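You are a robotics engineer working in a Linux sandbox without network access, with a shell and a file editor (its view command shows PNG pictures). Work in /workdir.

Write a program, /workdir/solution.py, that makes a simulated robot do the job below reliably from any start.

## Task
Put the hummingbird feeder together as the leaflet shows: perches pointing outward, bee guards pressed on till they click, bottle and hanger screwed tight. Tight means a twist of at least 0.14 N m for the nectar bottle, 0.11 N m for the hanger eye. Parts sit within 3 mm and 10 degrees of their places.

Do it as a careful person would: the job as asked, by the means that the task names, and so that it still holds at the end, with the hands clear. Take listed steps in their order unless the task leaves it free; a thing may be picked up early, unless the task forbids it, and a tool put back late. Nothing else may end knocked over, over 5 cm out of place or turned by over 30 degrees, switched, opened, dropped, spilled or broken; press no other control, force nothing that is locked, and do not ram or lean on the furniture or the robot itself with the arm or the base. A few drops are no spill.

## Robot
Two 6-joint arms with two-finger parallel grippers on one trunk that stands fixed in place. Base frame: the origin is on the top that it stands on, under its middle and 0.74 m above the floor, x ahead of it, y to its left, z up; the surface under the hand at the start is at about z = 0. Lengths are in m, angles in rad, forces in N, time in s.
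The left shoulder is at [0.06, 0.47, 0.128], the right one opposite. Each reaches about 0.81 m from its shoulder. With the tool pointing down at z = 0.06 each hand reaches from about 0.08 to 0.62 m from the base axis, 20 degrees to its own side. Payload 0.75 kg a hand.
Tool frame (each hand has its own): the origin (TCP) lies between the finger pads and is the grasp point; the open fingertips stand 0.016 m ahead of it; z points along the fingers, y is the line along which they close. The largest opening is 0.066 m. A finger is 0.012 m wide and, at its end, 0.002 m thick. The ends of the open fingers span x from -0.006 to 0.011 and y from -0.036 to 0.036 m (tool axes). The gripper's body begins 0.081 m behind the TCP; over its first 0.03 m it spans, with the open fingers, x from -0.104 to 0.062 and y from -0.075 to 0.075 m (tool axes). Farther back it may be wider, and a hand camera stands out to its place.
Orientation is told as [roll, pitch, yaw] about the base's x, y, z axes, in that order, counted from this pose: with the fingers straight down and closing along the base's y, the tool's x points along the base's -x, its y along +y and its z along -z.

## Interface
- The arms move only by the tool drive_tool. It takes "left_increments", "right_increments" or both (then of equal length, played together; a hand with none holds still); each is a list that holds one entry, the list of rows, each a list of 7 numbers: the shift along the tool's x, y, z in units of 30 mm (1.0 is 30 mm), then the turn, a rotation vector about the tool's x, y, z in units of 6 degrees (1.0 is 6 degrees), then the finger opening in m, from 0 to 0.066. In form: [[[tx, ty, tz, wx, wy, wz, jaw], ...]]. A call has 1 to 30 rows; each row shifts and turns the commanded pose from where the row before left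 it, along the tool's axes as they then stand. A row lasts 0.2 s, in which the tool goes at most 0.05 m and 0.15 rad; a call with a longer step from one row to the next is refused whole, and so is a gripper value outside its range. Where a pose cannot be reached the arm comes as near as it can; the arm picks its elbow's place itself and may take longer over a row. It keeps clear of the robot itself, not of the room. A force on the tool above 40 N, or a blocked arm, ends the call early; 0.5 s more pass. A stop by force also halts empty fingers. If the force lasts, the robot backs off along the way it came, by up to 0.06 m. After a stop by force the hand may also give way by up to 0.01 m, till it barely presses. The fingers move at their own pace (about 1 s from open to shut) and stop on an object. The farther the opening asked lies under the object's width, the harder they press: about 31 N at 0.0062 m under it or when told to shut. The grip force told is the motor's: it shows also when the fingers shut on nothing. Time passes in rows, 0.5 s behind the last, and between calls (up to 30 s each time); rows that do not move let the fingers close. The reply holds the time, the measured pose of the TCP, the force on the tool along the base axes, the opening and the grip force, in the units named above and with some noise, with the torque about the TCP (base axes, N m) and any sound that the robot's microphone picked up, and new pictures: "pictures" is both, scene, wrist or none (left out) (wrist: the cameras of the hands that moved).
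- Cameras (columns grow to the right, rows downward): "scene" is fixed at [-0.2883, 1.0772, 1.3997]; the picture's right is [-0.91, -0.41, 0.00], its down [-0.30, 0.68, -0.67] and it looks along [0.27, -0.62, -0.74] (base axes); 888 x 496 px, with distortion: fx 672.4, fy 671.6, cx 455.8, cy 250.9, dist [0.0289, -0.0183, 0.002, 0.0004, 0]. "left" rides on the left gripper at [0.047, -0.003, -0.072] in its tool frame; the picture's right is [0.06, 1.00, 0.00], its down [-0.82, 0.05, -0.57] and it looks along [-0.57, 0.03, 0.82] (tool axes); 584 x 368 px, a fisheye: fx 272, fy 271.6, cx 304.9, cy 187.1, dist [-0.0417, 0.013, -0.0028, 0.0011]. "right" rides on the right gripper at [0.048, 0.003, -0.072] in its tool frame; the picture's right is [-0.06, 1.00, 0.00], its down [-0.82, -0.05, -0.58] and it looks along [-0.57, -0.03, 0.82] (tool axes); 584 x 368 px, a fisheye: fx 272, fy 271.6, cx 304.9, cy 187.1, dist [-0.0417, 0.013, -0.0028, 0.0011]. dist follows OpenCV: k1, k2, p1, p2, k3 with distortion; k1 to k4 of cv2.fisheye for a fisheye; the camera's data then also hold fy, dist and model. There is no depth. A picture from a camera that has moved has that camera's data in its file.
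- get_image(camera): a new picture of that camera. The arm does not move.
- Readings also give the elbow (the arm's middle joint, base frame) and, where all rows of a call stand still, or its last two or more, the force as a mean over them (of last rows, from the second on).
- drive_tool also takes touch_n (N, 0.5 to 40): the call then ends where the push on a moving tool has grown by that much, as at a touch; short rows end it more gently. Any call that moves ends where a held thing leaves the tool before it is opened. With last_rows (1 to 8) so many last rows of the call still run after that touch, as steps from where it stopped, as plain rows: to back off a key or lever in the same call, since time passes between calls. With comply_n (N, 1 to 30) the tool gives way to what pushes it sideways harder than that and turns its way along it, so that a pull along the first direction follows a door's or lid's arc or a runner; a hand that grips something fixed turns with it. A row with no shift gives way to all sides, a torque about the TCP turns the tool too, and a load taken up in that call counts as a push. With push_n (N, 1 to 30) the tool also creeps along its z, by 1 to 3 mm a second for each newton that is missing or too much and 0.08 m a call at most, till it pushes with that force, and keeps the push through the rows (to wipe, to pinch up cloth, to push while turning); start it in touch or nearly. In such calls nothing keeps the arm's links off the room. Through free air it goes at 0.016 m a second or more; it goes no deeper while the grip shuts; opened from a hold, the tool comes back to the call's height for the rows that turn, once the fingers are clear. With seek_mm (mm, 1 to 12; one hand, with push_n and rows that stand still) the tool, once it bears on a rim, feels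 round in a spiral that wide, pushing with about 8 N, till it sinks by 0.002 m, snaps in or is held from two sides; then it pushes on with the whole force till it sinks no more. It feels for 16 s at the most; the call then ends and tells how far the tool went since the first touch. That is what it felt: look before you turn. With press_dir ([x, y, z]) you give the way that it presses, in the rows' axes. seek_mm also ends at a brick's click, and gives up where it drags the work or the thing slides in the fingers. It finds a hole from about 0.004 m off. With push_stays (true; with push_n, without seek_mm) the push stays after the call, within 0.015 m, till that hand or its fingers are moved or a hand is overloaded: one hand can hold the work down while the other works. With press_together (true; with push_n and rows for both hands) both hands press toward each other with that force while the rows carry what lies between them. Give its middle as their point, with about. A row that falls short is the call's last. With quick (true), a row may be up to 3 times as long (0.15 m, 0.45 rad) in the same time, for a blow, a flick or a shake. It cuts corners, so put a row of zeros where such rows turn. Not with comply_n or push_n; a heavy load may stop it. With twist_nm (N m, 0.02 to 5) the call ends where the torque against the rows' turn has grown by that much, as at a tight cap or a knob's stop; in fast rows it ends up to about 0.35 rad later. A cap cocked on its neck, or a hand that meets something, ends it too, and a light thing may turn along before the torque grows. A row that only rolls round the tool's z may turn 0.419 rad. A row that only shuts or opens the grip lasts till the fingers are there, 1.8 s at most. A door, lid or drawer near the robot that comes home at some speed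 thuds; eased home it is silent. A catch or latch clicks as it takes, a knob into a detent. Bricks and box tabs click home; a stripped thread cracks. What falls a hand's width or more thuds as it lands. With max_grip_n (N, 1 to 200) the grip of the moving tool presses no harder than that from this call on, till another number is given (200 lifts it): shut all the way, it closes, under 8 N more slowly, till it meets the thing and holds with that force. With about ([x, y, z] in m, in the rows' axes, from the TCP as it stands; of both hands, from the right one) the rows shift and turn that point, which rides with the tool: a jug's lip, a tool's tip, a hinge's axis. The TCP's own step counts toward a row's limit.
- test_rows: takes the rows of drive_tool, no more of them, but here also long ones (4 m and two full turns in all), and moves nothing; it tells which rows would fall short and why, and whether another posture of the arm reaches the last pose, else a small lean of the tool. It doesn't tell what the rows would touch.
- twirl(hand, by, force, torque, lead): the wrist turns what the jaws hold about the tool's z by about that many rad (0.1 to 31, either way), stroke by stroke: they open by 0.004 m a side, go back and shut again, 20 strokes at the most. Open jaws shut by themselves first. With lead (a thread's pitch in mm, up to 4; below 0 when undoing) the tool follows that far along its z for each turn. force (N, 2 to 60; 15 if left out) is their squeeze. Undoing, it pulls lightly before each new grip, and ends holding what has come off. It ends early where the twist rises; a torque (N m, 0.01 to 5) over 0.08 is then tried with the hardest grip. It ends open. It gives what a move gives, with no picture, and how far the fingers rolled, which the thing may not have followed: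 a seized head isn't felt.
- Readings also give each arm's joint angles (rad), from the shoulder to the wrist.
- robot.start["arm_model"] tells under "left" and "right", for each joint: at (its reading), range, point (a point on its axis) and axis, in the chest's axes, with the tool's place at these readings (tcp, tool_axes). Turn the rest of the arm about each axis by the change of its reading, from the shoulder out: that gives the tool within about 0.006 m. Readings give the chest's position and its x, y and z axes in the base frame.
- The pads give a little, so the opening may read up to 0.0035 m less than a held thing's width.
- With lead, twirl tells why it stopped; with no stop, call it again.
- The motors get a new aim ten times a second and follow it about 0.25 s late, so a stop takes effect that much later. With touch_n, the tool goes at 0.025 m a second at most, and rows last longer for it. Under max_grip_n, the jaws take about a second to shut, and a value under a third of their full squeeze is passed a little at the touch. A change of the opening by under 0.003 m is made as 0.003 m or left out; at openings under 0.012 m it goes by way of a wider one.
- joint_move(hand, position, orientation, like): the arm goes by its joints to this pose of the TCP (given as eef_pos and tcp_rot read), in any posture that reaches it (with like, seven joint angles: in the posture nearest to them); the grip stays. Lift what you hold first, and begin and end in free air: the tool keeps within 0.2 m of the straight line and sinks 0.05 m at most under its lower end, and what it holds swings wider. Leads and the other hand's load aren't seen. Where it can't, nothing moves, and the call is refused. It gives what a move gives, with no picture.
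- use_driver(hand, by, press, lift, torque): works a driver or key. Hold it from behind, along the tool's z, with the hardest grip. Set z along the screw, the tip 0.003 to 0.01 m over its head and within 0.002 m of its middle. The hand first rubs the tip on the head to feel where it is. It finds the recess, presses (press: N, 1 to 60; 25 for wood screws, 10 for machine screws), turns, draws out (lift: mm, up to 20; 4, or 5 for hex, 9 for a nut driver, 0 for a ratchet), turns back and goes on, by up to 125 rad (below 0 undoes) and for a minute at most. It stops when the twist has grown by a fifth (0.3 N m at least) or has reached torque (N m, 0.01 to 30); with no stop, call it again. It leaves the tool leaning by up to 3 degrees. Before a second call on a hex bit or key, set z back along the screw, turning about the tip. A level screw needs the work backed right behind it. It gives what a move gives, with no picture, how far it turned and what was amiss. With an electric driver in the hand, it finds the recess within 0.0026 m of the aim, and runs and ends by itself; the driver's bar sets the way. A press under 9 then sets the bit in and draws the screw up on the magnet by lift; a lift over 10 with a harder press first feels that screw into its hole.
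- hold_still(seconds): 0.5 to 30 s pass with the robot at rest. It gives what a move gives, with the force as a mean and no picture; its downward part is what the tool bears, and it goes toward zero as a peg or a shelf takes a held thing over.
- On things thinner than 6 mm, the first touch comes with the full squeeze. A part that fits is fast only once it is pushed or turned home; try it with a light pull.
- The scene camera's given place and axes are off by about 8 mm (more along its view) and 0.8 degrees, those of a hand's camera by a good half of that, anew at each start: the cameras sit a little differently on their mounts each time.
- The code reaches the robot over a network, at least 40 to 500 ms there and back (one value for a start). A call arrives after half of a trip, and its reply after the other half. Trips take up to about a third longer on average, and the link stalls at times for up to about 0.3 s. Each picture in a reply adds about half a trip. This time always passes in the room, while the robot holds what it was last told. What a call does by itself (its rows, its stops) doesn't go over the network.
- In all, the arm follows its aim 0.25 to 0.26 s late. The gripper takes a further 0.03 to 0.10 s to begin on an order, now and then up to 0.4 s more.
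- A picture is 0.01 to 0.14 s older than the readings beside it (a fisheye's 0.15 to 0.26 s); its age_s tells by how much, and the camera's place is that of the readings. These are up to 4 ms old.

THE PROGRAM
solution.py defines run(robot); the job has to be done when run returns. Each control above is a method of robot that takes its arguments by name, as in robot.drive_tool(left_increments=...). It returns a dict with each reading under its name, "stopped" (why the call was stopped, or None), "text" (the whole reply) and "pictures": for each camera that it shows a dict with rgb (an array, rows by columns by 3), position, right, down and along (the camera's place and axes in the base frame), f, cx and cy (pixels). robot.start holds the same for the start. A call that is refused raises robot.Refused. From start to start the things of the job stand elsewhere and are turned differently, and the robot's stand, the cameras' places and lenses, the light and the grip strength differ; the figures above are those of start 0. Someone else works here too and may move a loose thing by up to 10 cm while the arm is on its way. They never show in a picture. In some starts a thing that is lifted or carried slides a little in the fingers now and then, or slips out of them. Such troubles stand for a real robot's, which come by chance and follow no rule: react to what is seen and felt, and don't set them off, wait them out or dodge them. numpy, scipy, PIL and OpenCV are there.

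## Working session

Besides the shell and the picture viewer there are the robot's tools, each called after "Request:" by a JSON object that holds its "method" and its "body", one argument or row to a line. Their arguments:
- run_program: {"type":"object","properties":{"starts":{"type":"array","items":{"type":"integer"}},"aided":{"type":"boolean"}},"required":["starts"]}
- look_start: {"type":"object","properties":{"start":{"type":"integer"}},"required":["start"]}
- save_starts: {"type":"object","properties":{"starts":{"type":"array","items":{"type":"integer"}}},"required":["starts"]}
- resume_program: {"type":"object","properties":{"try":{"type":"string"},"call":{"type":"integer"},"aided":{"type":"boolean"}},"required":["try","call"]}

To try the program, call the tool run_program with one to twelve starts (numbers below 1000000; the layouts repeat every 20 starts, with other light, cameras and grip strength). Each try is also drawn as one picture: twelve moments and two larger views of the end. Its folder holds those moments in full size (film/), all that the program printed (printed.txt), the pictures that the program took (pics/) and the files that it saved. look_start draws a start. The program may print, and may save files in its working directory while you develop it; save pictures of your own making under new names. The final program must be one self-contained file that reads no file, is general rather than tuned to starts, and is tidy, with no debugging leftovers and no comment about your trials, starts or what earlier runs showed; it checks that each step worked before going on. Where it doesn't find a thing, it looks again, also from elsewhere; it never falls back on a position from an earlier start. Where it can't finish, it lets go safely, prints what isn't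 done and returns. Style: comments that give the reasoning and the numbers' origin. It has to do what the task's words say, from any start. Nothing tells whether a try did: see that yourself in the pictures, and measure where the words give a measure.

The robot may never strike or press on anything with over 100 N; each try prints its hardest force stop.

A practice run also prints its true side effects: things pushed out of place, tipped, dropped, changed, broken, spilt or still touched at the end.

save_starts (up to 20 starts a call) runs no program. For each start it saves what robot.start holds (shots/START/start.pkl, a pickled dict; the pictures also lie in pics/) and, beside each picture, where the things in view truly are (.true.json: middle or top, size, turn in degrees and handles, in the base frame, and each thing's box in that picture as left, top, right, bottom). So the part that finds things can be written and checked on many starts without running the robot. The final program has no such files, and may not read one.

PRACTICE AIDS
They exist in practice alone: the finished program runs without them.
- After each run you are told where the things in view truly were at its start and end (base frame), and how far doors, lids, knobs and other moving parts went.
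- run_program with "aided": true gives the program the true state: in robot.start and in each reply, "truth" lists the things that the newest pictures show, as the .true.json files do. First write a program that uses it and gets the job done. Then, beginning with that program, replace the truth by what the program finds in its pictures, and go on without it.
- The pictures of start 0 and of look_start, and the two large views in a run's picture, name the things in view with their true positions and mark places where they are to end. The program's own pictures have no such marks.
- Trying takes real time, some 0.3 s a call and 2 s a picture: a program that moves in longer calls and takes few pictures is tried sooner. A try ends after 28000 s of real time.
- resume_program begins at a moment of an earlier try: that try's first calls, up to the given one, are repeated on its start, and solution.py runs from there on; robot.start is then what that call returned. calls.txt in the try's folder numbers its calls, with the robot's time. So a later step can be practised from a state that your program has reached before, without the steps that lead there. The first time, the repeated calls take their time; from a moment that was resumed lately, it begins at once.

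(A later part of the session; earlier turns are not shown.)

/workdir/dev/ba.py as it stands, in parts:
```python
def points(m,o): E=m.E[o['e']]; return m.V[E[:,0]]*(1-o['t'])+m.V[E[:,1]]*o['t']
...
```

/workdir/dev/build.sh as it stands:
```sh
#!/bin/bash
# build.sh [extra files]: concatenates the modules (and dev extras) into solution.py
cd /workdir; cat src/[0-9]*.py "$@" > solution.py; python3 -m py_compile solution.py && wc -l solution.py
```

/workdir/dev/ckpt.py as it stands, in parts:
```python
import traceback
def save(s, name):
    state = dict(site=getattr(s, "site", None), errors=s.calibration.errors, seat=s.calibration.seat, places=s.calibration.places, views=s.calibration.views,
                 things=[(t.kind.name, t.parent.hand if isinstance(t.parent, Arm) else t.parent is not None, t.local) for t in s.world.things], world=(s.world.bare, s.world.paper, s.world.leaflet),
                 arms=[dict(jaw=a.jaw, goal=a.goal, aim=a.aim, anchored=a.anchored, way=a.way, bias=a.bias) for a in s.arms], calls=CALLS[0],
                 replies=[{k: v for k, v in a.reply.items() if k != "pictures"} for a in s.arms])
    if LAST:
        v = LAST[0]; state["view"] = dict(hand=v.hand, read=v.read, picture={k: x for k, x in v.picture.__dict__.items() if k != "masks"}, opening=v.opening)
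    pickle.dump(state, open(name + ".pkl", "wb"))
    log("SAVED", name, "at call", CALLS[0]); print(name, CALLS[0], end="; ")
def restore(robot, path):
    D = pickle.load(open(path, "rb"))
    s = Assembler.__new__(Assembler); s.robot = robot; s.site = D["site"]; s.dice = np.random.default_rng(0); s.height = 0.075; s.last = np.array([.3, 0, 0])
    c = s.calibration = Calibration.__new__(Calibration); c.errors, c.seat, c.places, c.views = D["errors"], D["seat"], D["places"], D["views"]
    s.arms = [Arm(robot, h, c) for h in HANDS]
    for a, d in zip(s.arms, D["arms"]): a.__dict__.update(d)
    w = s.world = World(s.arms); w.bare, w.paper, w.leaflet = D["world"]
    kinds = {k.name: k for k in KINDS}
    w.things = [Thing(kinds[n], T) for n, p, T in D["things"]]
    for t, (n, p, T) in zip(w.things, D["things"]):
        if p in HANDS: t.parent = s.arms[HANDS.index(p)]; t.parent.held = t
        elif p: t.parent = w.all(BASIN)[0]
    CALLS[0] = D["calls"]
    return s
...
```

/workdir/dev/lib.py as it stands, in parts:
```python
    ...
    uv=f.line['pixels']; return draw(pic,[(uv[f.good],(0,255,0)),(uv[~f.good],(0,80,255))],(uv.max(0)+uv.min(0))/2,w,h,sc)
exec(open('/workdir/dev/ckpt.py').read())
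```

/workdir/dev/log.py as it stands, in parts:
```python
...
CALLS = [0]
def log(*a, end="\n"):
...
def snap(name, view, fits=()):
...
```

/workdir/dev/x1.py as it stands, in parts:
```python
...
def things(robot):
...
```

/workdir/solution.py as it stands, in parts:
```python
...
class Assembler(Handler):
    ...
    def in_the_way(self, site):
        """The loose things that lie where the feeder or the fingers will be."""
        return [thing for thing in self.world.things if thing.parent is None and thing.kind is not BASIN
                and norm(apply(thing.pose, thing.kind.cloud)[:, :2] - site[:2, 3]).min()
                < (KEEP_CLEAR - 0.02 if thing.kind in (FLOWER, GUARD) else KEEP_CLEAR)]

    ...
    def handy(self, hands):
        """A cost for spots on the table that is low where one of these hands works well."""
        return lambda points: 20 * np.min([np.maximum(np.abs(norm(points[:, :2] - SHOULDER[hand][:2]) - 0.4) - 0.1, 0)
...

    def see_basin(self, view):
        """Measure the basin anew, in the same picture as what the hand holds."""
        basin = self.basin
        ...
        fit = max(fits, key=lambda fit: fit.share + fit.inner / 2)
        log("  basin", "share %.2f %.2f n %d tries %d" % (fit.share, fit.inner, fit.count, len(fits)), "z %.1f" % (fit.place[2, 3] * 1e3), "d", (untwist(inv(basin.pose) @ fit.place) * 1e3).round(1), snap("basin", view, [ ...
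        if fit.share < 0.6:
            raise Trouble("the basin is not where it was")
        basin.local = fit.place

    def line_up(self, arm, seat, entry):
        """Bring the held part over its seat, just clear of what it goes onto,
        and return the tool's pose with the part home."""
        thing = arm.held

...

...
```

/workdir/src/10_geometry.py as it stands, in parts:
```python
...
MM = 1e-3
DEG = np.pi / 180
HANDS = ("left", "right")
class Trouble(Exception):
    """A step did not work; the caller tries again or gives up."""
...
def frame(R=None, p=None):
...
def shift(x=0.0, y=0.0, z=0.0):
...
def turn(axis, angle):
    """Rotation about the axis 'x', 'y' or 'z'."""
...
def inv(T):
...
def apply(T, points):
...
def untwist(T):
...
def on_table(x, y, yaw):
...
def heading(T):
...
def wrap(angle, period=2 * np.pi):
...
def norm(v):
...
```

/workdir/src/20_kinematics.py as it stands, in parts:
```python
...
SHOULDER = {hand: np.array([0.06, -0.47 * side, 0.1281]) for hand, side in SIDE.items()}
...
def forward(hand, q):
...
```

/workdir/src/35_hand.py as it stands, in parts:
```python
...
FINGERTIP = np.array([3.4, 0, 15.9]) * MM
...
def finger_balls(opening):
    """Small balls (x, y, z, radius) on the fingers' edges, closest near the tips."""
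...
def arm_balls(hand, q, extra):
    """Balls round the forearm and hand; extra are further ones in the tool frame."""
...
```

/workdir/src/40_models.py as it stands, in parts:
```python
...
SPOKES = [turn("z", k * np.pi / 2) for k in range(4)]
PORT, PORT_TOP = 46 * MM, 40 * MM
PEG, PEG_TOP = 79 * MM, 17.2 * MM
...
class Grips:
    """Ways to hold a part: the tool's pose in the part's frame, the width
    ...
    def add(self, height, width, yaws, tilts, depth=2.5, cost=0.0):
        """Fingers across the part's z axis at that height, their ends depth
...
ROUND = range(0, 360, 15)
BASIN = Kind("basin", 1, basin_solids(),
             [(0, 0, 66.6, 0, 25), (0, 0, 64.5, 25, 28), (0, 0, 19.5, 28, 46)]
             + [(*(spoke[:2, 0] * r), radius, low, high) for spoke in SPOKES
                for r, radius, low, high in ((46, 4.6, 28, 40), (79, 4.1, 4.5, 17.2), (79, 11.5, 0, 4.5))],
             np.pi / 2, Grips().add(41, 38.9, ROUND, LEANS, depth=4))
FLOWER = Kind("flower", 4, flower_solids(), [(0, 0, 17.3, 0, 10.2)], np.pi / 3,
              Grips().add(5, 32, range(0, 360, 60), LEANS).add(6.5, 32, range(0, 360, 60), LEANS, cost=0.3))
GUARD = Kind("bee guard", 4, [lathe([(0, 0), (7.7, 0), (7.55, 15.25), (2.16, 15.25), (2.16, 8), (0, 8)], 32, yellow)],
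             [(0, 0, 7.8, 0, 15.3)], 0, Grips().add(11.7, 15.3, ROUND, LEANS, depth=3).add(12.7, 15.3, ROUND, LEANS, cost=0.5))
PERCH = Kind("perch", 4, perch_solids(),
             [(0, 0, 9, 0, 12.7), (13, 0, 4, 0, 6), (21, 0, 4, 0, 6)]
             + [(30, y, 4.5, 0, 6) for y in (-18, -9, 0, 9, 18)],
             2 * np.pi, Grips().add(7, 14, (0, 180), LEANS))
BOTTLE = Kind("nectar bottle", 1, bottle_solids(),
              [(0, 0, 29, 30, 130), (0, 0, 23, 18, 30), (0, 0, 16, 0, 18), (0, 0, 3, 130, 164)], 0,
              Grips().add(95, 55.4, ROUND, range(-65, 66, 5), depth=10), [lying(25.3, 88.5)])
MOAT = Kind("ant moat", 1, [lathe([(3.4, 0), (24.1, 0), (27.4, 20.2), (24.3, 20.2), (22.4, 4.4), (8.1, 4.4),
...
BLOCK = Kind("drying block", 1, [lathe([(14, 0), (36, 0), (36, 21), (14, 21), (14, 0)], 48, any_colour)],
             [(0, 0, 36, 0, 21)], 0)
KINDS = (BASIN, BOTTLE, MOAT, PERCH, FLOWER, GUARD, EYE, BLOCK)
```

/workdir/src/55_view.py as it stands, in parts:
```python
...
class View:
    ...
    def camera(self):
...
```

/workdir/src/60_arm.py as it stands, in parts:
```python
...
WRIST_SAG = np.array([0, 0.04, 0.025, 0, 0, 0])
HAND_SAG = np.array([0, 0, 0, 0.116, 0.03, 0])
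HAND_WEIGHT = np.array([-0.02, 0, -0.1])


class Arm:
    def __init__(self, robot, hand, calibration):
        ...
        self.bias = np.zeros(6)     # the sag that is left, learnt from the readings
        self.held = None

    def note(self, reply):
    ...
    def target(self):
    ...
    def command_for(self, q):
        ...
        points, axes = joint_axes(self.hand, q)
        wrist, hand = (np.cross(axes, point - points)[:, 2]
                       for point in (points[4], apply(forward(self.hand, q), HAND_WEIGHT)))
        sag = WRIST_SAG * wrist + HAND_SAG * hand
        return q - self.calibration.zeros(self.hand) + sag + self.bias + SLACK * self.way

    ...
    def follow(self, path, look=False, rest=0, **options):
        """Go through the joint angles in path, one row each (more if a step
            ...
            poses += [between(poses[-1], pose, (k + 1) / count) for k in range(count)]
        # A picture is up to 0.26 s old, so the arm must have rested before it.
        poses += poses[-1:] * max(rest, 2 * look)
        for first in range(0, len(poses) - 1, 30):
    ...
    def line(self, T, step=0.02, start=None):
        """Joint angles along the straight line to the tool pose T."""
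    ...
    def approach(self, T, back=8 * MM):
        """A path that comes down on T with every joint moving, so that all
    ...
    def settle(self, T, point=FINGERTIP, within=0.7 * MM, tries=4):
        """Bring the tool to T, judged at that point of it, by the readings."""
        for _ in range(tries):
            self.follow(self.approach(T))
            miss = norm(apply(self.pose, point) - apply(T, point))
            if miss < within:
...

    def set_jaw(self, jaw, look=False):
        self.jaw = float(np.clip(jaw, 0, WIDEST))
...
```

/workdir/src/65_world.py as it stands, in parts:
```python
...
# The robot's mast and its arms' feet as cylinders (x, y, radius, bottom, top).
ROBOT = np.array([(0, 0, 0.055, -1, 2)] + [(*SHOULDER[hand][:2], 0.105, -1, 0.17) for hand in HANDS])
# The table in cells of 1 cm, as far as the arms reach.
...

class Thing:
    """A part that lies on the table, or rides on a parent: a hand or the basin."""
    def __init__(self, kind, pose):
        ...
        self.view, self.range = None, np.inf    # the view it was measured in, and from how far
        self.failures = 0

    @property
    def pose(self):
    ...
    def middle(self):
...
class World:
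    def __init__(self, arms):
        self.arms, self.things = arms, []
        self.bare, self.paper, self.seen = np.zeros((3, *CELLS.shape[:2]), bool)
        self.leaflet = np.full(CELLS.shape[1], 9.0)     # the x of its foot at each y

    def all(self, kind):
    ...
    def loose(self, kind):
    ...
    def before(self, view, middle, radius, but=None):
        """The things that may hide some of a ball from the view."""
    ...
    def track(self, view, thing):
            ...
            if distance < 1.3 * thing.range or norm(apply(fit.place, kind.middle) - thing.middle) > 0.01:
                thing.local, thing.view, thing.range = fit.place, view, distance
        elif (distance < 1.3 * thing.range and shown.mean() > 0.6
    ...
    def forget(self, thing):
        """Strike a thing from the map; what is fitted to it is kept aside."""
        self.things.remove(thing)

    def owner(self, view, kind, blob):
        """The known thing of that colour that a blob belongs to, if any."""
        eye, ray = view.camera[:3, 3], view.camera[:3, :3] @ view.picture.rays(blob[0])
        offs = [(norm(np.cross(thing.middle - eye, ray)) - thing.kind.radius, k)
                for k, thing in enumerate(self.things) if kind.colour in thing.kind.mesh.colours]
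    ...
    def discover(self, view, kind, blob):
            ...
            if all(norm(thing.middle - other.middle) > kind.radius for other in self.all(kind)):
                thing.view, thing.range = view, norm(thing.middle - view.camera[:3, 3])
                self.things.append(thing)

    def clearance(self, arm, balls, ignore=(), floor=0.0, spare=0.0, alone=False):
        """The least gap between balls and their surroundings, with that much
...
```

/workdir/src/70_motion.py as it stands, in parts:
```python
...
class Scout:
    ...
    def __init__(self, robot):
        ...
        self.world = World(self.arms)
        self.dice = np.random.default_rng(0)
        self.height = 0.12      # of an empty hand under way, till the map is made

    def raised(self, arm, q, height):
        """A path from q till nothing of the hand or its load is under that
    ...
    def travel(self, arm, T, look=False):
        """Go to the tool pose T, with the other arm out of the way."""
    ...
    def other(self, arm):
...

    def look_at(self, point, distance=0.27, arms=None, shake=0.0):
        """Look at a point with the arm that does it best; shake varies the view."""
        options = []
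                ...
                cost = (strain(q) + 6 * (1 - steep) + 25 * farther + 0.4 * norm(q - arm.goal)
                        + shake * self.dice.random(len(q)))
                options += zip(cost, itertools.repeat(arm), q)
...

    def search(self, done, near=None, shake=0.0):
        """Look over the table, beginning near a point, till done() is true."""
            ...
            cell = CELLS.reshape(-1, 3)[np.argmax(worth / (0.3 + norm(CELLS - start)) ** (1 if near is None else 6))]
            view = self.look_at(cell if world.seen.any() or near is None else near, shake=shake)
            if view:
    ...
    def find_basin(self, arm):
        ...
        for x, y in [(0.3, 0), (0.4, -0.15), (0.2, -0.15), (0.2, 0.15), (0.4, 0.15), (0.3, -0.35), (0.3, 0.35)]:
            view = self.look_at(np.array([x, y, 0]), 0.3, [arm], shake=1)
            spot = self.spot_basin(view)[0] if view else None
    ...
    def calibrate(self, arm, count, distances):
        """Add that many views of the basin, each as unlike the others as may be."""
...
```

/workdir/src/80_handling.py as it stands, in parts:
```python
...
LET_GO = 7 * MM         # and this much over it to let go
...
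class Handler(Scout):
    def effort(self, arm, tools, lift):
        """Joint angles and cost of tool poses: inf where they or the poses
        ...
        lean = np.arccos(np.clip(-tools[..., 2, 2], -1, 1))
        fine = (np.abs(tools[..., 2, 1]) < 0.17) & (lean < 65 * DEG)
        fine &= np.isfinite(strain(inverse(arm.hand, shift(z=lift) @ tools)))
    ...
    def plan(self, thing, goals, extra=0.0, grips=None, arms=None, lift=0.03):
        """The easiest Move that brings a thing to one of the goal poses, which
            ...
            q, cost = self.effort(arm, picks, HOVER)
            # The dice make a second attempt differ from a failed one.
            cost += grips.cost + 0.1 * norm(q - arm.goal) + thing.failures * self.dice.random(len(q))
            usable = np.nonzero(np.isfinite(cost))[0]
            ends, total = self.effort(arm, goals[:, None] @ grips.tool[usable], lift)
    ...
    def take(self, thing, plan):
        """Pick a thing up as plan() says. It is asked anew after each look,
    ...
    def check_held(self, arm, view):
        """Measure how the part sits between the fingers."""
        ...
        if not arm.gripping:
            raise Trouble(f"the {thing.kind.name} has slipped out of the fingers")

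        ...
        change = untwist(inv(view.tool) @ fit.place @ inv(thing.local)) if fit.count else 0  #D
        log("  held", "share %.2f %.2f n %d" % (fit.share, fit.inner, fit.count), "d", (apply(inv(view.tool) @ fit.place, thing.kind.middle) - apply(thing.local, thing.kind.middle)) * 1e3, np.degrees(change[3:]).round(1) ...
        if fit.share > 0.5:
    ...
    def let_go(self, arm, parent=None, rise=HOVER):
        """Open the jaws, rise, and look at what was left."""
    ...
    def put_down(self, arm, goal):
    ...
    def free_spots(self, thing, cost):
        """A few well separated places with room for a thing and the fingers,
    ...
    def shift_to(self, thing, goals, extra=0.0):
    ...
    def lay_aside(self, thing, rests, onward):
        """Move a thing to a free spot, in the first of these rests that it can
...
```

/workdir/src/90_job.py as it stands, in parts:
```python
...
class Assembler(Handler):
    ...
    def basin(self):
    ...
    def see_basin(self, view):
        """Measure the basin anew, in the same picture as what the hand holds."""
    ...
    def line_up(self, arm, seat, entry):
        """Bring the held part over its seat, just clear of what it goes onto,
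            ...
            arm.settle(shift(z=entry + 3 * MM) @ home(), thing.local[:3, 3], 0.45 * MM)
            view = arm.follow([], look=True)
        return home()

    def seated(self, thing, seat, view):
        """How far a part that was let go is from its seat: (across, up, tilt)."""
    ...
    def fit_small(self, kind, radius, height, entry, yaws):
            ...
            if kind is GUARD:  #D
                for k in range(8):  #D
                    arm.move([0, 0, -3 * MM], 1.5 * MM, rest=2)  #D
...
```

View /workdir/pics/a.png

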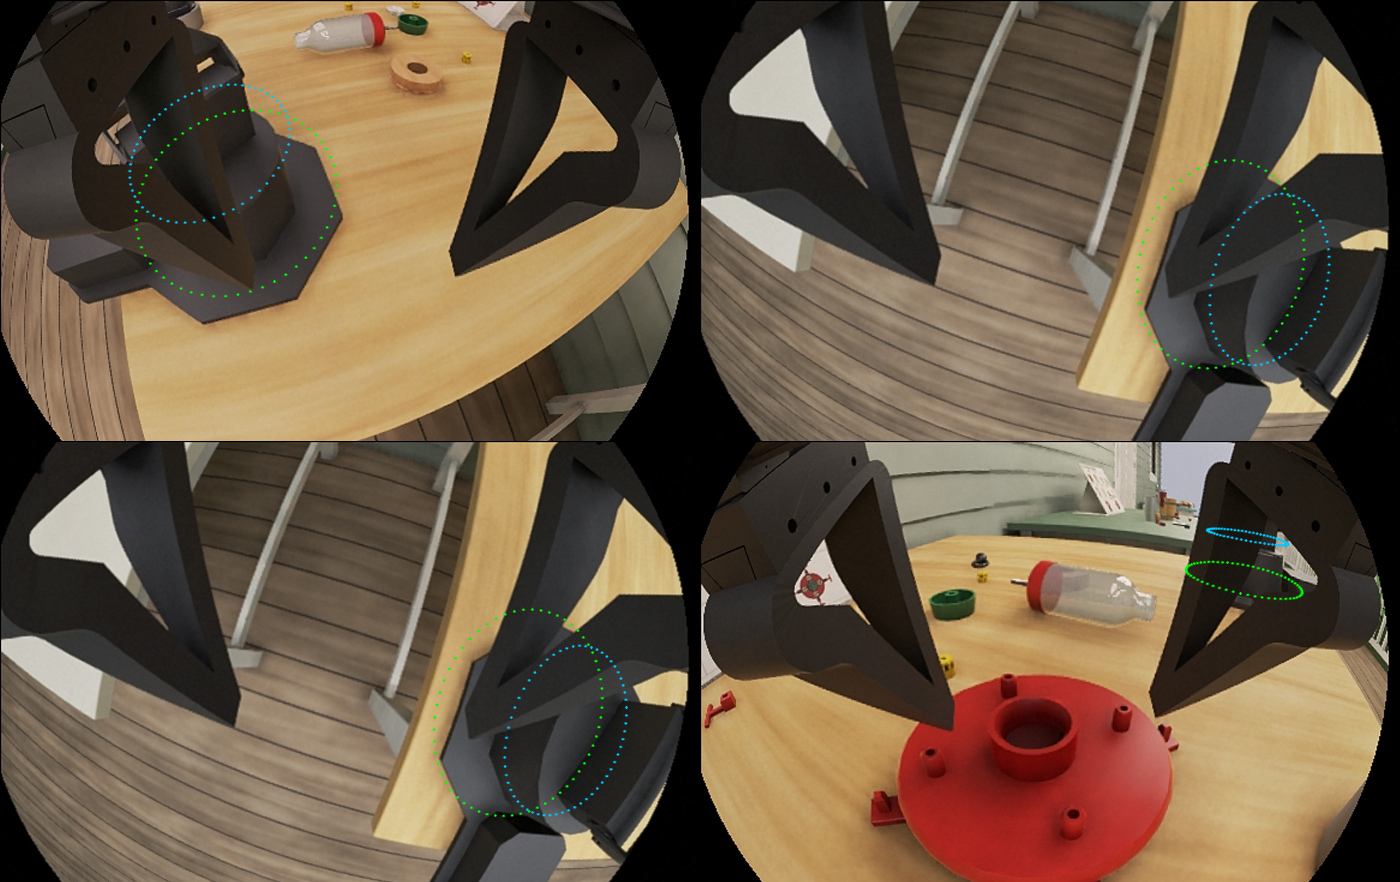

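```bash
cd /workdir
python3 - <<'E'
s=open('/workdir/src/65_world.py').read()
s=s.replace("ROBOT = np.array([(0, 0, 0.055, -1, 2)] + [(*SHOULDER[hand][:2], 0.105, -1, 0.17) for hand in HANDS])",
"ROBOT = np.array([(0, 0, 0.055, -1, 2)] + [(*SHOULDER[hand][:2], radius, -1, top) for hand in HANDS\n                                           for radius, top in ((0.11, 0.012), (0.078, 0.085), (0.065, 0.18))])")
open('/workdir/src/65_world.py','w').write(s)
s=open('/workdir/src/60_arm.py').read()
s=s.replace("HAND_WEIGHT = np.array([-0.02, 0, -0.1])\n","HAND_WEIGHT = np.array([-0.02, 0, -0.1])\n# N m per rad that a joint's aim is ahead; at the tool this is about 1 N per mm.\nSTIFFNESS = np.array([43, 265, 227, 78, 37, 10.4])\n")
s=s.replace("        self.held = None\n","        self.push = 0.0             # the force with which the fingertips are to bear down\n        self.held = None\n",1)
s=s.replace("""        wrist, hand = (np.cross(axes, point - points)[:, 2]
                       for point in (points[4], apply(forward(self.hand, q), HAND_WEIGHT)))
        sag = WRIST_SAG * wrist + HAND_SAG * hand
""","""        wrist, hand, tip = (np.cross(axes, point - points)[:, 2] for point in
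                            (points[4], *apply(forward(self.hand, q), np.array([HAND_WEIGHT, FINGERTIP]))))
        # Merely aiming lower would also push sideways, and drag the work along.
        sag = WRIST_SAG * wrist + HAND_SAG * hand - self.push * tip / STIFFNESS
""")
s=s.replace("        # A picture is up to 0.26 s old, so the arm must have rested before it.\n        poses += poses[-1:] * max(rest, 2 * look)","        # A picture is up to 0.26 s old and the joints creep, so the arm rests first.\n        poses += poses[-1:] * max(rest, 5 * look)")
s=s.replace("            self.follow(self.approach(T))\n","            self.follow(self.approach(T), rest=3)\n")
s=s.replace("    def set_jaw(","""    def bear_down(self, push, rest=3):
        self.push = push
        self.follow([self.goal], rest=rest)

    def set_jaw(""")
open('/workdir/src/60_arm.py','w').write(s)
s=open('/workdir/src/90_job.py').read()
a=s.index("                for k in range(8):  #D"); b=s.index("            view = arm.follow([], look=True)\n            self.check_held(arm, view)\n            self.see_basin(view)\n            log(\"  in seat")
s=s[:a]+'''                for push in (6, 11, 16, 21, 25, 29, 33):  #D
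                    arm.bear_down(push)  #D
                    log("  press", push, (arm.pose[:3, 3] - home[:3, 3]) * 1e3, arm.reply[arm.hand + "_wrist_force"])  #D
                    if "snap" in arm.reply["text"]: break  #D
                arm.bear_down(0)  #D
'''+s[b:]
open('/workdir/src/90_job.py','w').write(s)
s=open('/workdir/src/40_models.py').read()
s=s.replace("Grips().add(95, 55.4","Grips().add(88, 55.4")
open('/workdir/src/40_models.py','w').write(s)
s=open('/workdir/dev/ckpt.py').read()
s=s.replace('print(name, CALLS[0], end="; ")','print(name, "t=", max(a.reply["time_s"] for a in s.arms), end="; ")')
open('/workdir/dev/ckpt.py','w').write(s)
E
cat > dev/e3.py <<'E'

def tr(arm, name):
    return [(np.round(t["centre"], 4).tolist(), round(t["yaw"], 1)) for t in arm.reply.get("truth", []) if name in t["name"]]
def run(robot):
    s = restore(robot, "/workdir/runs/013_start1/guards.pkl")
    try:
        s.fit_small(PERCH, PEG, 4.5 * MM, 12.7 * MM, [0]); save(s, "perches")
        b = s.world.all(BOTTLE)[0]
        seats = np.array([shift(z=0.03) @ turn("z", y * DEG) for y in ROUND])
        move = s.take(b, lambda: s.plan(b, s.basin.pose @ seats)); arm, seat = move.arm, seats[move.goal]
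        home = s.line_up(arm, seat, 16 * MM); save(s, "lined")
        for z in range(16, -9, -3):
            arm.follow(arm.line(shift(z=z * MM) @ home, 1.5 * MM), rest=3)
            log("  down", z, (arm.pose[:3, 3] - home[:3, 3]) * 1e3, arm.reply[arm.hand + "_wrist_force"])
            if arm.pose[2, 3] - home[2, 3] > (z + 4) * MM: break
        view = arm.follow([], look=True); s.check_held(arm, view); s.see_basin(view); log(inv(s.basin.pose) @ b.pose, tr(arm, "nectar"))
        view = s.let_go(arm, s.basin); s.seated(b, b.local, view); log(tr(arm, "nectar"), tr(arm, "basin")); save(s, "stood")
    except Exception:
        print(traceback.format_exc()[-500:]); save(s, "fail")
E
dev/build.sh dev/log.py dev/ckpt.py dev/e3.py; tail -2 runs/013_start1/calls.txt; python3 dev/t21.py | tail -5 | head -4
```

```text
1735 solution.py
304 758.2 s drive_tool
305 760.1 s drive_tool
[0.5  0.09 0.01] ('left', np.float64(1.102150985676048), np.float64(0.04))
[0.58 0.32 0.01] ('left', np.float64(0.32508361712826295), np.float64(0.04))
[0.47 0.23 0.  ] ('left', np.float64(0.23690976323279597), np.float64(0.04))
[0.21 0.42 0.01] ('left', np.float64(2.368251616490544), np.float64(0.04))
```

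Request:
{"method": "resume_program", "body": {
  "try": "013_start1",
  "call": 305,
  "aided": true
}}

```text
start 1: the program ran to its end; ended at 830 s after 26 calls; force stops 0; side effects: none; picture: runs/014_start1/film.png
truly, at the start (base frame, m): feeder basin middle [0.363, 0.059, 0.023], turned -4.0 degrees; feeder flower middle [0.348, 0.358, 0.005], turned -146.0 degrees; feeder perch middle [0.474, 0.23, 0.007], turned -147.0 degrees; feeder flower middle [0.27, 0.231, 0.005], turned 33.0 degrees; feeder perch middle [0.221, 0.419, 0.007], turned 115.0 degrees; feeder flower middle [0.409, -0.114, 0.005], turned -7.0 degrees; feeder perch middle [0.591, 0.309, 0.007], turned -138.0 degrees; feeder flower middle [0.218, 0.128, 0.005], turned -43.0 degrees; feeder perch middle [0.506, 0.088, 0.007], turned 71.0 degrees; ant moat middle [0.406, -0.187, 0.012], turned -69.0 degrees; bee guard middle [0.445, -0.301, 0.008], turned -177.0 degrees; bee guard middle [0.471, -0.086, 0.008], turned -141.0 degrees; bee guard middle [0.327, -0.079, 0.008], turned 33.0 degrees; bee guard middle [0.608, -0.238, 0.008], turned -133.0 degrees; nectar bottle middle [0.271, -0.229, 0.028], turned -97.0 degrees; hanger eye middle [0.507, -0.381, 0.007], turned -149.0 degrees
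truly, at the end (base frame, m): feeder basin middle [0.209, -0.02, 0.023], turned -41.0 degrees; feeder perch middle [0.474, 0.23, 0.007], turned -147.0 degrees; feeder perch middle [0.269, 0.049, 0.011], turned 49.0 degrees; feeder flower middle [0.243, -0.049, 0.033], turned 9.0 degrees; feeder perch middle [0.518, 0.347, 0.007], turned -144.0 degrees; feeder flower middle [0.179, -0.054, 0.033], turned -61.0 degrees; feeder perch middle [0.506, 0.088, 0.007], turned 71.0 degrees; ant moat middle [0.406, -0.187, 0.012], turned -69.0 degrees; bee guard middle [0.243, -0.05, 0.041], turned -124.0 degrees; nectar bottle middle [0.271, -0.229, 0.028], turned -97.0 degrees; hanger eye middle [0.507, -0.381, 0.007], turned -149.0 degrees; bottle drying block middle [0.33, -0.335, 0.011], turned -90.0 degrees; feeder leaflet middle [0.698, 0.019, 0.133], turned -90.0 degrees
Traceback (most recent call last):
  File "solution.py", line 1723, in run
    s.fit_small(PERCH, PEG, 4.5 * MM, 12.7 * MM, [0]); save(s, "perches")
    ~~~~~~~~~~~^^^^^^^^^^^^^^^^^^^^^^^^^^^^^^^^^^^^^^
  File "solution.py", line 1633, in fit_small
    move = self.take(thing, lambda: self.plan(thing, self.basin.pose @ seats))
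  File "solution.py", line 1419, in take
    raise Trouble(f"the {thing.kind.name} is no longer there")
<run_path>.Trouble: the perch is no longer there

fail t= 829.9;
```

```bash
cd /workdir && d=$(ls -d runs/* | tail -1); grep -v "^search\|  basin\|  grip" $d/log.txt | cut -c1-130 | tail -75
```

```text
hover perch left cost 2.4 q [ 0.49 -0.39  2.54 -0.12  1.13  2.55] True 1
  at grip share 0.95 off [-0.273 -0.113  0.192] 2
  held share 0.89 0.58 n 80 d [ 0.047  0.379 -0.394] [-0.   0.2  0.8] 4
  held share 1.00 0.64 n 85 d [-0.466  0.097  1.291] [ 0.1 -1.2 -0. ] 5
  line up [ 1.08  -0.185 29.164]
  held share 0.86 0.65 n 75 d [ 0.067  0.007 -0.064] [-0.1 -0.  -0.1] 7
  line up [-0.497  1.074 15.078]
  held share 0.91 0.64 n 79 d [-0.13   0.039  0.209] [ 0.1 -0.1 -0. ] 9
  line up [ 0.251  0.5   15.595]
  down [ 0.172 -0.675  0.5  ] [0.7, -0.1, 5.7]
  held share 0.71 0.30 n 59 d [-0.811  0.091  1.134] [ 0.  -0.1 -0.2] 11
  in seat [ 1.388 -0.303 -1.592]
  seated share 0.99 0.89 [ 0.298 -0.264  0.472] [0.1 6.9 0.1] 14
gone perch [0.582 0.317 0.005]
hover perch left cost 0.3 q [ 0.26  0.78  0.9  -0.    1.46  1.  ] False 15
SAVED fail at call 326
```

```bash
cd /workdir && python3 - <<'E'
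s=open('/workdir/src/65_world.py').read()
s=s.replace("""        self.arms, self.things = arms, []
""","""        self.arms, self.things = arms, []
        self.basin = None       # kept even while it is lost, as parts ride on it
        self.lost_at = None     # where a thing was last missed
""")
s=s.replace('''        """Strike a thing from the map; what is fitted to it is kept aside."""
        self.things.remove(thing)
''','''        self.things.remove(thing)
        self.lost_at = thing.middle * [1, 1, 0]

    def complete(self):
        return len(self.things) == sum(kind.count for kind in KINDS)
''')
s=s.replace("""                thing.view, thing.range = view, norm(thing.middle - view.camera[:3, 3])
                self.things.append(thing)
""","""                if kind is BASIN:
                    thing = self.basin = self.basin or thing
                    thing.local = like(kind, fit.place, thing.pose)
                thing.view, thing.range = view, norm(thing.middle - view.camera[:3, 3])
                self.things.append(thing)
""")
s=s.replace("thing.local, thing.view, thing.range = fit.place, view, distance","thing.local, thing.view, thing.range = like(kind, fit.place, thing.pose), view, distance")
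s=s.replace("class Thing:",'''def like(kind, pose, other):
    """Of the poses in which the kind looks the same, the one nearest to other."""
    spin = heading(inv(pose) @ other)
    return pose @ turn("z", np.round(spin / kind.period) * kind.period if kind.period else spin)


class Thing:''')
s=s.replace("        self.failures = 0\n","")
open('/workdir/src/65_world.py','w').write(s)
s=open('/workdir/src/70_motion.py').read()
s=s.replace("        self.dice = np.random.default_rng(0)\n","        self.dice = np.random.default_rng(0)\n        self.shake = 0.0        # chance in the choice of postures, so that a new attempt differs\n")
s=s.replace("arms=None, shake=0.0):","arms=None):").replace("+ shake * self.dice","+ self.shake * self.dice").replace("near=None, shake=0.0):","near=None):").replace(", shake=shake)",")").replace(", shake=1)",")").replace(" does it best; shake varies the view."," does it best.")
open('/workdir/src/70_motion.py','w').write(s)
s=open('/workdir/src/80_handling.py').read()
s=s.replace("""            # The dice make a second attempt differ from a failed one.
            cost += grips.cost + 0.1 * norm(q - arm.goal) + thing.failures * self.dice.random(len(q))
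""","""            cost += grips.cost + 0.1 * norm(q - arm.goal) + self.shake * np.random.default_rng(self.attempt).random(len(q))
""")
open('/workdir/src/80_handling.py','w').write(s)
s=open('/workdir/src/70_motion.py').read()
s=s.replace("        self.dice = np.random.default_rng(0)\n        self.shake = 0.0        # chance in the choice of postures, so that a new attempt differs\n","        self.attempt = 0        # at the present step\n")
s=s.replace("+ self.shake * self.dice.random(len(q)))","+ self.whim(len(q)))")
s=s.replace("    def raised(self",'''    def whim(self, count):
        """Chance costs for a choice of postures, so that a new attempt differs from a failed one."""
        return min(self.attempt, 3) * np.random.default_rng(self.attempt).random(count)

    def raised(self''')
open('/workdir/src/70_motion.py','w').write(s)
s=open('/workdir/src/80_handling.py').read()
s=s.replace("self.shake * np.random.default_rng(self.attempt).random(len(q))","self.whim(len(q))")
s=s.replace('''            raise Trouble(f"the {thing.kind.name} has slipped out of the fingers")''','''            raise Trouble(f"the {thing.kind.name} has slipped out of the fingers")''')
open('/workdir/src/80_handling.py','w').write(s)
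s=open('/workdir/dev/ckpt.py').read()
s=s.replace("s.dice = np.random.default_rng(0);","s.attempt = 0;").replace("    CALLS[0] = D[","    w.basin = (w.all(BASIN) or [None])[0]\n    CALLS[0] = D[")
open('/workdir/dev/ckpt.py','w').write(s)
E
cat > src/90_job.py <<'E'


# ---------------------------------------------------------------------------
# The job.
# ---------------------------------------------------------------------------

KEEP_CLEAR = 0.125      # round the basin's middle: the perches reach to 114 mm
ATTEMPTS = 7            # at each step


def handy(hands):
    """A cost for spots on the table that is low where one of these hands works well."""
    return lambda points: 20 * np.min([np.maximum(np.abs(norm(points[:, :2] - SHOULDER[hand][:2]) - 0.4) - 0.1, 0)
                                       for hand in hands], 0)


class Assembler(Handler):
    @property
    def basin(self):
        return self.world.basin

    def persist(self, step, *arguments):
        """Do a step, putting things in order again after each failed attempt."""
        for self.attempt in range(ATTEMPTS):
            try:
                if self.attempt:
                    self.recover()
                return step(*arguments)
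            except Trouble as trouble:
                log("TROUBLE", trouble, [a.reply["time_s"] for a in self.arms]); print("T:", trouble, end="; "); save(self, "trouble%d" % CALLS[0], False)  #D
                if self.attempt == ATTEMPTS - 1:
                    raise

    def recover(self):
        """Empty the hands, and find what has gone from the map."""
        for arm in self.arms:
            if arm.push:
                arm.bear_down(0)
            if arm.held and not arm.gripping:
                self.world.forget(arm.held)
                arm.held = None
            if arm.held:
                thing = arm.held
                self.put_down(arm, self.nearest_rest(arm, thing))
        if not self.world.complete():
            self.search(self.world.complete, self.world.lost_at)

    def fetch(self, kind):
        """A loose part of that kind: the one farthest to a side, as it has the least choice."""
        if not self.world.loose(kind) and not self.search(lambda: self.world.loose(kind), self.world.lost_at):
            raise Trouble(f"a {kind.name} is not to be found")
        return max(self.world.loose(kind), key=lambda thing: abs(thing.middle[1]))

    def in_the_way(self, site):
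        """The loose things that lie where the feeder or the fingers will be."""
        return [thing for thing in self.world.things if thing.parent is None and thing.kind is not BASIN
                and norm(apply(thing.pose, thing.kind.cloud)[:, :2] - site[:2, 3]).min()
                < (KEEP_CLEAR - 0.02 if thing.kind in (FLOWER, GUARD) else KEEP_CLEAR)]

    def choose_site(self):
        """A place for the basin where both hands reach all of it from above,
        with its pegs on the diagonals, and little to be cleared away."""
        def cost(site):
            reach = [norm(site[:2, 3] - SHOULDER[hand][:2]) for hand in HANDS]
            blocking = [{BLOCK: 100, BOTTLE: 1.5}.get(thing.kind, 0.5) for thing in self.in_the_way(site)]
            return sum(blocking) + 4000 * (max(reach[0] - 0.505, 0) ** 2 + max(reach[1] - 0.49, 0) ** 2)

        self.site = min((on_table(x, y, np.pi / 4) for x in np.arange(0.21, 0.3, 0.01)
                         for y in np.arange(-0.05, 0.031, 0.01)), key=cost)
        log("site", self.site[:2, 3], [t.kind.name for t in self.in_the_way(self.site)])  #D

    def clear_site(self):
        for _ in self.world.things:
            for thing in [thing for thing in self.in_the_way(self.site) if thing.kind is not BLOCK][:1]:
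                side = "left" if thing.kind in (FLOWER, PERCH) else "right"
                self.lay_aside(thing, [thing.kind.rests[thing.rest]], handy([side]))

    def set_up_basin(self):
        basin = self.fetch(BASIN)
        self.clear_site()
        if norm(basin.pose[:2, 3] - self.site[:2, 3]) > 0.012 or abs(wrap(heading(basin.pose) - np.pi / 4, np.pi / 2)) > 0.15:
            self.shift_to(basin, np.array([self.site @ spoke for spoke in SPOKES]))
        self.calibration.places.append(np.r_[basin.pose[:2, 3], heading(basin.pose)])
        for arm in self.arms:
            self.calibrate(arm, 6, (0.16, 0.2, 0.26))
        basin.local = on_table(*self.calibration.places[-1])
        for thing in self.world.things:
            thing.range = np.inf

    def see_basin(self, view):
        """Measure the basin anew, in the same picture as what the hand holds."""
        basin = self.basin
        others = self.world.before(view, basin.middle, BASIN.radius, basin)
        fits = []
        for guess in [basin.levelled, basin.pose] + [frame(p=sign * 4 * MM * axis) @ basin.levelled
                                                     for axis in np.eye(3) for sign in (1, -1)]:
            fits.append(view.fit(BASIN, guess, np.r_[4 * MM, 4 * MM, 3 * MM, 0.01, 0.01, 0.04], others,
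                                 reaches=(10, 7, 5, 3, 2, 2)))
            if fits[-1].share > 0.78:
                break
        fit = max(fits, key=lambda fit: fit.share + fit.inner / 2)
        log("  basin", "share %.2f %.2f n %d tries %d" % (fit.share, fit.inner, fit.count, len(fits)), "z %.1f" % (fit.place[2, 3] * 1e3), "tilt", (fit.place[2, :2] * 1e3).round(), "d", (untwist(inv(basin.pose) @ fit.place) * 1e3).round(1)[[0, 1, 2, 5]], snap("basin", view, [fit]))  #D
        if fit.share < 0.55:
            raise Trouble("the basin is not where it was")
        basin.local = fit.place

    def take_for(self, thing, seats, **options):
        """Take a part so that it can be put on one of the seats. If it lies
        out of that hand's reach or on a wrong side, it is first laid elsewhere."""
        def plan():
            return self.plan(thing, self.basin.pose @ seats, **options)

        for _ in range(3):
            move = plan()
            if move and move.cost < 9:
                break
            points = (self.basin.pose @ seats)[:, :2, 3]
            hand = min(HANDS, key=lambda hand: norm(points - SHOULDER[hand][:2]).min())
            self.lay_aside(thing, thing.kind.rests, handy([hand]))
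        move = self.take(thing, plan)
        return move.arm, seats[move.goal]

    def line_up(self, arm, seat, entry):
        """Bring the held part over its seat, just clear of what it goes onto,
        and return the tool's pose with the part home."""
        thing = arm.held

        def home():
            return self.basin.pose @ seat @ inv(thing.local)

        view = self.travel(arm, shift(z=entry + 16 * MM) @ home(), look=True)
        for attempt in range(6):
            self.check_held(arm, view)
            self.see_basin(view)
            off = (inv(self.basin.pose @ seat) @ thing.pose)[:3, 3]
            log("  line up", off * 1e3)  #D
            if attempt and norm(off[:2]) < (0.45 + 0.1 * attempt) * MM:
                break
            arm.settle(shift(z=entry + 3 * MM) @ home(), thing.local[:3, 3], 0.45 * MM)
            view = arm.follow([], look=True)
        return home()

    def lower_onto(self, arm, seat, entry, short=0.0):
        """Slide the held part down to its seat, or to that much above it."""
        for _ in range(3):
            home = self.line_up(arm, seat, entry)
            for height in (entry - 5 * MM, short - 1.5 * MM):
                arm.follow(arm.line(shift(z=height) @ home, 2 * MM), rest=3)
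                above = arm.pose[2, 3] - home[2, 3]
                log("  down", (arm.pose[:3, 3] - home[:3, 3]) * 1e3, arm.reply[arm.hand + "_wrist_force"])  #D
                if above > max(height, short) + 3 * MM:
                    break
            else:
                return
            # It stands on the rim of what it should go onto.
            arm.follow(arm.line(shift(z=entry + 12 * MM) @ home, 4 * MM))
        raise Trouble(f"the {arm.held.kind.name} does not go on")

    def press_home(self, arm):
        """Bear down ever harder, short of the 40 N that stop the arm, till it snaps."""
        for push in (6, 11, 16, 21, 25, 29, 33):
            arm.bear_down(push)
            log("  press", push, (arm.pose[:3, 3] - arm.target[:3, 3]) * 1e3, arm.reply[arm.hand + "_wrist_force"])  #D
            snapped = "snap" in arm.reply["text"] or "click" in arm.reply["text"]
            if snapped:
                break
        arm.bear_down(0)
        return snapped

    def confirm(self, thing, seat, view):
        """Check that a part that was let go sits on its seat."""
        self.see_basin(view)
        others = self.world.before(view, thing.middle, thing.kind.radius, thing)
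        fit = view.fit(thing.kind, self.basin.pose @ seat, np.r_[[2 * MM] * 3, 0.1, 0.1, 0.2], others)
        off = inv(self.basin.pose @ seat) @ fit.place
        log("  seated", "share %.2f %.2f" % (fit.share, fit.inner), off[:3, 3] * 1e3, np.degrees(untwist(off)[3:]).round(1), snap("seated", view, [fit]))  #D
        if fit.share < 0.5 or norm(off[:3, 3]) > 3 * MM:
            self.world.forget(thing)
            raise Trouble(f"the {thing.kind.name} is not on its seat")
        thing.local = seat

    def vacant(self, kind, radius, height, yaws):
        """The seats on the spokes that no part of that kind has yet."""
        taken = [thing.local[:3, 3] for thing in self.world.all(kind) if thing.parent is self.basin]
        seats = [spoke @ shift(radius, 0, height) @ turn("z", yaw * DEG) for spoke in SPOKES for yaw in yaws]
        return np.array([seat for seat in seats if all(norm(seat[:3, 3] - point) > 0.02 for point in taken)])

    def add_flower(self):
        thing = self.fetch(FLOWER)
        arm, seat = self.take_for(thing, self.vacant(FLOWER, PORT, 28 * MM, range(0, 360, 20)))
        self.lower_onto(arm, seat, PORT_TOP - seat[2, 3])
        self.confirm(thing, seat, self.let_go(arm, self.basin))

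    def add_guard(self):
        thing = self.fetch(GUARD)
        arm, seat = self.take_for(thing, self.vacant(GUARD, PORT, 33 * MM, ROUND))
        self.lower_onto(arm, seat, PORT_TOP - seat[2, 3], short=1.5 * MM)
        if not self.press_home(arm):
            raise Trouble("a bee guard does not click")
        self.confirm(thing, seat, self.let_go(arm, self.basin))

    def add_perch(self):
        self.clear_site()
        thing = self.fetch(PERCH)
        arm, seat = self.take_for(thing, self.vacant(PERCH, PEG, 4.5 * MM, [0]))
        self.lower_onto(arm, seat, PEG_TOP - seat[2, 3])
        self.confirm(thing, seat, self.let_go(arm, self.basin))
E
python3 - <<'E'
s=open('/workdir/src/80_handling.py').read()
s+='''
    def nearest_rest(self, arm, thing):
        """A pose on a free spot in which the hand can leave what it holds."""
        spots = self.free_spots(thing, lambda points: norm(points - thing.middle)
                                + 3 * np.maximum(norm(points[:, :2] - SHOULDER[arm.hand][:2]) - 0.5, 0))
        goals = np.array([on_table(*spot[:2], yaw * DEG) @ frame(p=-apply(rest, thing.kind.middle) * [1, 1, 0]) @ rest
                          for rest in thing.kind.rests for spot in spots for yaw in ROUND[::2]])
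        q, cost = self.effort(arm, goals @ inv(thing.local), 0.03, level=0.4)
        for k in np.argsort(cost + 0.3 * norm(q - arm.goal) + np.arange(len(goals)) / 100):
            balls = arm_balls(arm.hand, q[k], finger_balls(arm.opening + LET_GO)) if np.isfinite(cost[k]) else None
            if balls is not None and self.world.clearance(arm, balls, floor=-2 * MM, alone=True) > 0:
                return goals[k]
        raise Trouble(f"there is nowhere to put the {thing.kind.name}")
'''
s=s.replace("def effort(self, arm, tools, lift):","def effort(self, arm, tools, lift, level=0.17):").replace("np.abs(tools[..., 2, 1]) < 0.17","np.abs(tools[..., 2, 1]) < level")
open('/workdir/src/80_handling.py','w').write(s)
s=open('/workdir/dev/ckpt.py').read()
s=s.replace("def save(s, name):","def save(s, name, say=True):").replace('; print(name, "t="','\n    if say: print(name, "t="')
open('/workdir/dev/ckpt.py','w').write(s)
s=open('/workdir/dev/e3.py').read()
s=s.replace("""        s.fit_small(PERCH, PEG, 4.5 * MM, 12.7 * MM, [0]); save(s, "perches")""","""        for k in range(4): s.persist(s.add_perch)
        save(s, "perches")""").replace("s.seated(b, b.local, view); ","s.see_basin(view); ")
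open('/workdir/dev/e3.py','w').write(s)
E
dev/build.sh dev/log.py dev/ckpt.py dev/e3.py
```

```text
1857 solution.py
```

Request:
{"method": "resume_program", "body": {
  "try": "013_start1",
  "call": 305,
  "aided": true
}}

```text
start 1: the program ran to its end; ended at 1164 s after 161 calls; force stops 0; side effects: none; picture: runs/015_start1/film.png
truly, at the start (base frame, m): feeder basin middle [0.363, 0.059, 0.023], turned -4.0 degrees; feeder flower middle [0.348, 0.358, 0.005], turned -146.0 degrees; feeder perch middle [0.474, 0.23, 0.007], turned -147.0 degrees; feeder flower middle [0.27, 0.231, 0.005], turned 33.0 degrees; feeder perch middle [0.221, 0.419, 0.007], turned 115.0 degrees; feeder flower middle [0.409, -0.114, 0.005], turned -7.0 degrees; feeder perch middle [0.591, 0.309, 0.007], turned -138.0 degrees; feeder flower middle [0.218, 0.128, 0.005], turned -43.0 degrees; feeder perch middle [0.506, 0.088, 0.007], turned 71.0 degrees; ant moat middle [0.406, -0.187, 0.012], turned -69.0 degrees; bee guard middle [0.445, -0.301, 0.008], turned -177.0 degrees; bee guard middle [0.471, -0.086, 0.008], turned -141.0 degrees; bee guard middle [0.327, -0.079, 0.008], turned 33.0 degrees; bee guard middle [0.608, -0.238, 0.008], turned -133.0 degrees; nectar bottle middle [0.271, -0.229, 0.028], turned -97.0 degrees; hanger eye middle [0.507, -0.381, 0.007], turned -149.0 degrees
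truly, at the end (base frame, m): feeder basin middle [0.207, -0.021, 0.023], turned -41.0 degrees; feeder flower middle [0.237, 0.013, 0.033], turned 177.0 degrees; feeder perch middle [0.147, -0.091, 0.011], turned -129.0 degrees; feeder flower middle [0.173, 0.009, 0.033], turned 9.0 degrees; feeder perch middle [0.268, 0.047, 0.011], turned 47.0 degrees; feeder flower middle [0.241, -0.052, 0.033], turned 8.0 degrees; feeder perch middle [0.138, 0.039, 0.011], turned 139.0 degrees; feeder flower middle [0.177, -0.057, 0.033], turned -61.0 degrees; feeder perch middle [0.276, -0.082, 0.011], turned -41.0 degrees; ant moat middle [0.406, -0.187, 0.012], turned -69.0 degrees; bee guard middle [0.242, -0.052, 0.041], turned -125.0 degrees; bee guard middle [0.173, 0.009, 0.041], turned -103.0 degrees; bee guard middle [0.177, -0.056, 0.041], turned 54.0 degrees; bee guard middle [0.237, 0.013, 0.041], turned -89.0 degrees; nectar bottle middle [0.207, -0.021, 0.122], turned 6.0 degrees; hanger eye middle [0.507, -0.381, 0.007], turned -149.0 degrees
T: the perch is no longer there; T: the perch is not between the fingers; perches t= 1073.9; lined t= 1145.6; Traceback (most recent call last):
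  File "solution.py", line 1855, in run
    view = s.let_go(arm, s.basin); s.see_basin(view); log(tr(arm, "nectar"), tr(arm, "basin")); save(s, "stood")
                                   ~~~~~~~~~~~^^^^^^
  File "solution.py", line 1666, in see_basin
    raise Trouble("the basin is not where it was")
<run_path>.Trouble: the basin is not where it was

fail t= 1164.0;
```

```bash
cd /workdir && d=$(ls -d runs/* | tail -1); grep "seated\|TROUBLE\|STOP" $d/log.txt | cut -c1-130;  grep -A100 "hover nectar" $d/log.txt | cut -c1-170 | head -50
```

```text
  seated share 1.00 0.85 [ 0.197 -0.288  0.15 ] [-0.1  6.5  0.2] 12
TROUBLE the perch is no longer there [828.9, 763.9]
  seated share 0.70 0.75 [-0.94  -0.283  0.227] [-0.8  6.   0.1] 25
  seated share 0.77 0.72 [-1.108  0.168 -1.935] [ 1.9  2.4 -0.1] 39
TROUBLE the perch is not between the fingers [977.1, 763.9]
  seated share 0.97 0.90 [ 0.229 -0.341  0.54 ] [-0.4  6.6 -0.3] 60
hover nectar bottle right cost 4.8 q [0.59 0.42 1.7  0.4  1.68 0.51] True 61
  at grip share 0.51 off [ 1.525 -1.003  0.337] 62
  grip 0.0543 26.1 arm moved [ 0.4  0.4  0.3  1.3  0.  -3.5] part moved 0.38 [ 1.  -0.1  0.3 -8.6 -8.2  7.4] 63
  held share 0.51 1.00 n 178 d [-0.065  0.378 -0.62 ] [0.7 0.3 0.8] 64
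  held share 0.27 0.82 n 90 d [ 0.86  -0.305 -0.43 ] [ 0.1  0.8 -0.1] 65
  basin share 0.91 0.00 n 10 tries 1 z -0.3 tilt [-0. -0.] d [-0.3 -0.6 -0.6 -1.1] 66
  line up [ 0.994  3.192 32.191]
  held share 0.26 1.00 n 90 d [ 0.854 -0.423 -0.473] [-0.4  0.7 -0.7] 67
  basin share 0.75 1.00 n 21 tries 2 z 1.7 tilt [-3. -2.] d [ -0.9  -0.6   2.  -24.6] 68
  line up [-0.929 -1.257 17.035]
  held share 0.25 1.00 n 88 d [ 1.06  -0.412 -0.622] [-0.3  0.8 -0.6] 69
  basin share 0.82 1.00 n 18 tries 1 z 2.0 tilt [-0. -0.] d [ 1.1 -0.8  0.3 19.2] 70
  line up [ 1.281 -0.145 18.686]
  held share 0.26 0.99 n 92 d [ 0.988 -0.394 -0.548] [ 0.1  0.8 -0.2] 71
  basin share 0.80 0.00 n 16 tries 1 z 0.2 tilt [0. 0.] d [ 0.   0.2 -1.9  1.6] 72
  line up [-0.118  0.037 20.799]
SAVED lined at call 447
  down 16 [-0.147  0.055 16.012] [1.1, 0.2, 1.8]
  down 13 [-1.239  0.342 12.884] [1.3, 1.3, 2.3]
  down 10 [-1.319  0.344 10.786] [1.0, 1.4, 3.1]
  down 7 [-1.342  0.34  10.488] [3.5, 3.1, 6.9]
  down 4 [-1.798  1.184  9.81 ] [3.8, 6.5, 9.7]
  held share 0.26 1.00 n 91 d [ 0.898 -0.366 -0.687] [0.5 1.  0.8] 73
  basin share 0.83 0.25 n 25 tries 1 z 1.8 tilt [-3. -2.] d [  0.    0.4   1.7 -33.4] 74
[[-0.521 -0.854 -0.002 -0.001]
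 [ 0.854 -0.52  -0.01   0.003]
 [ 0.007 -0.007  1.     0.038]
 [ 0.     0.     0.     1.   ]] [([0.207, -0.022, 0.122], 6.0)]
  basin share 0.00 0.00 n 0 tries 8 z -0.0 tilt [0. 0.] d [ 0.   0.  -1.8 -0. ] 75
SAVED fail at call 456
```

```bash
cd /workdir
python3 dev/sm.py 015_start1 0.46 3 - 61 62 66 72 73 75; grep -B9 "not between" runs/015_start1/log.txt | cut -c1-140; grep -n " 1073.9 \| 1164.0 " runs/015_start1/calls.txt
```

```text
  basin share 0.97 0.74 n 38 tries 1 z 0.5 tilt [-0.  1.] d [-0.2 -0.7  0.8  0.7] 37
  line up [-0.491 -0.5   15.443]
  down [-0.748  0.829  5.59 ] [1.8, -10.7, -1.2]
  down [-0.387 -0.708  2.296] [0.0, -4.1, 6.0]
  basin share 0.95 0.86 n 96 tries 1 z 0.5 tilt [-2.  2.] d [-0.6 -0.1  0.1 -1.2] 38
  seated share 0.77 0.72 [-1.108  0.168 -1.935] [ 1.9  2.4 -0.1] 39
hover perch left cost 3.5 q [0.66 0.89 0.72 0.17 1.48 1.92] True 40
  at grip share 0.99 off [-0.869  0.941  2.962] 41
  at grip share 0.97 off [-1.193  1.096  4.114] 42
TROUBLE the perch is not between the fingers [977.1, 763.9]
431:431 1073.9 s drive_tool
466:466 1164.0 s drive_tool
```

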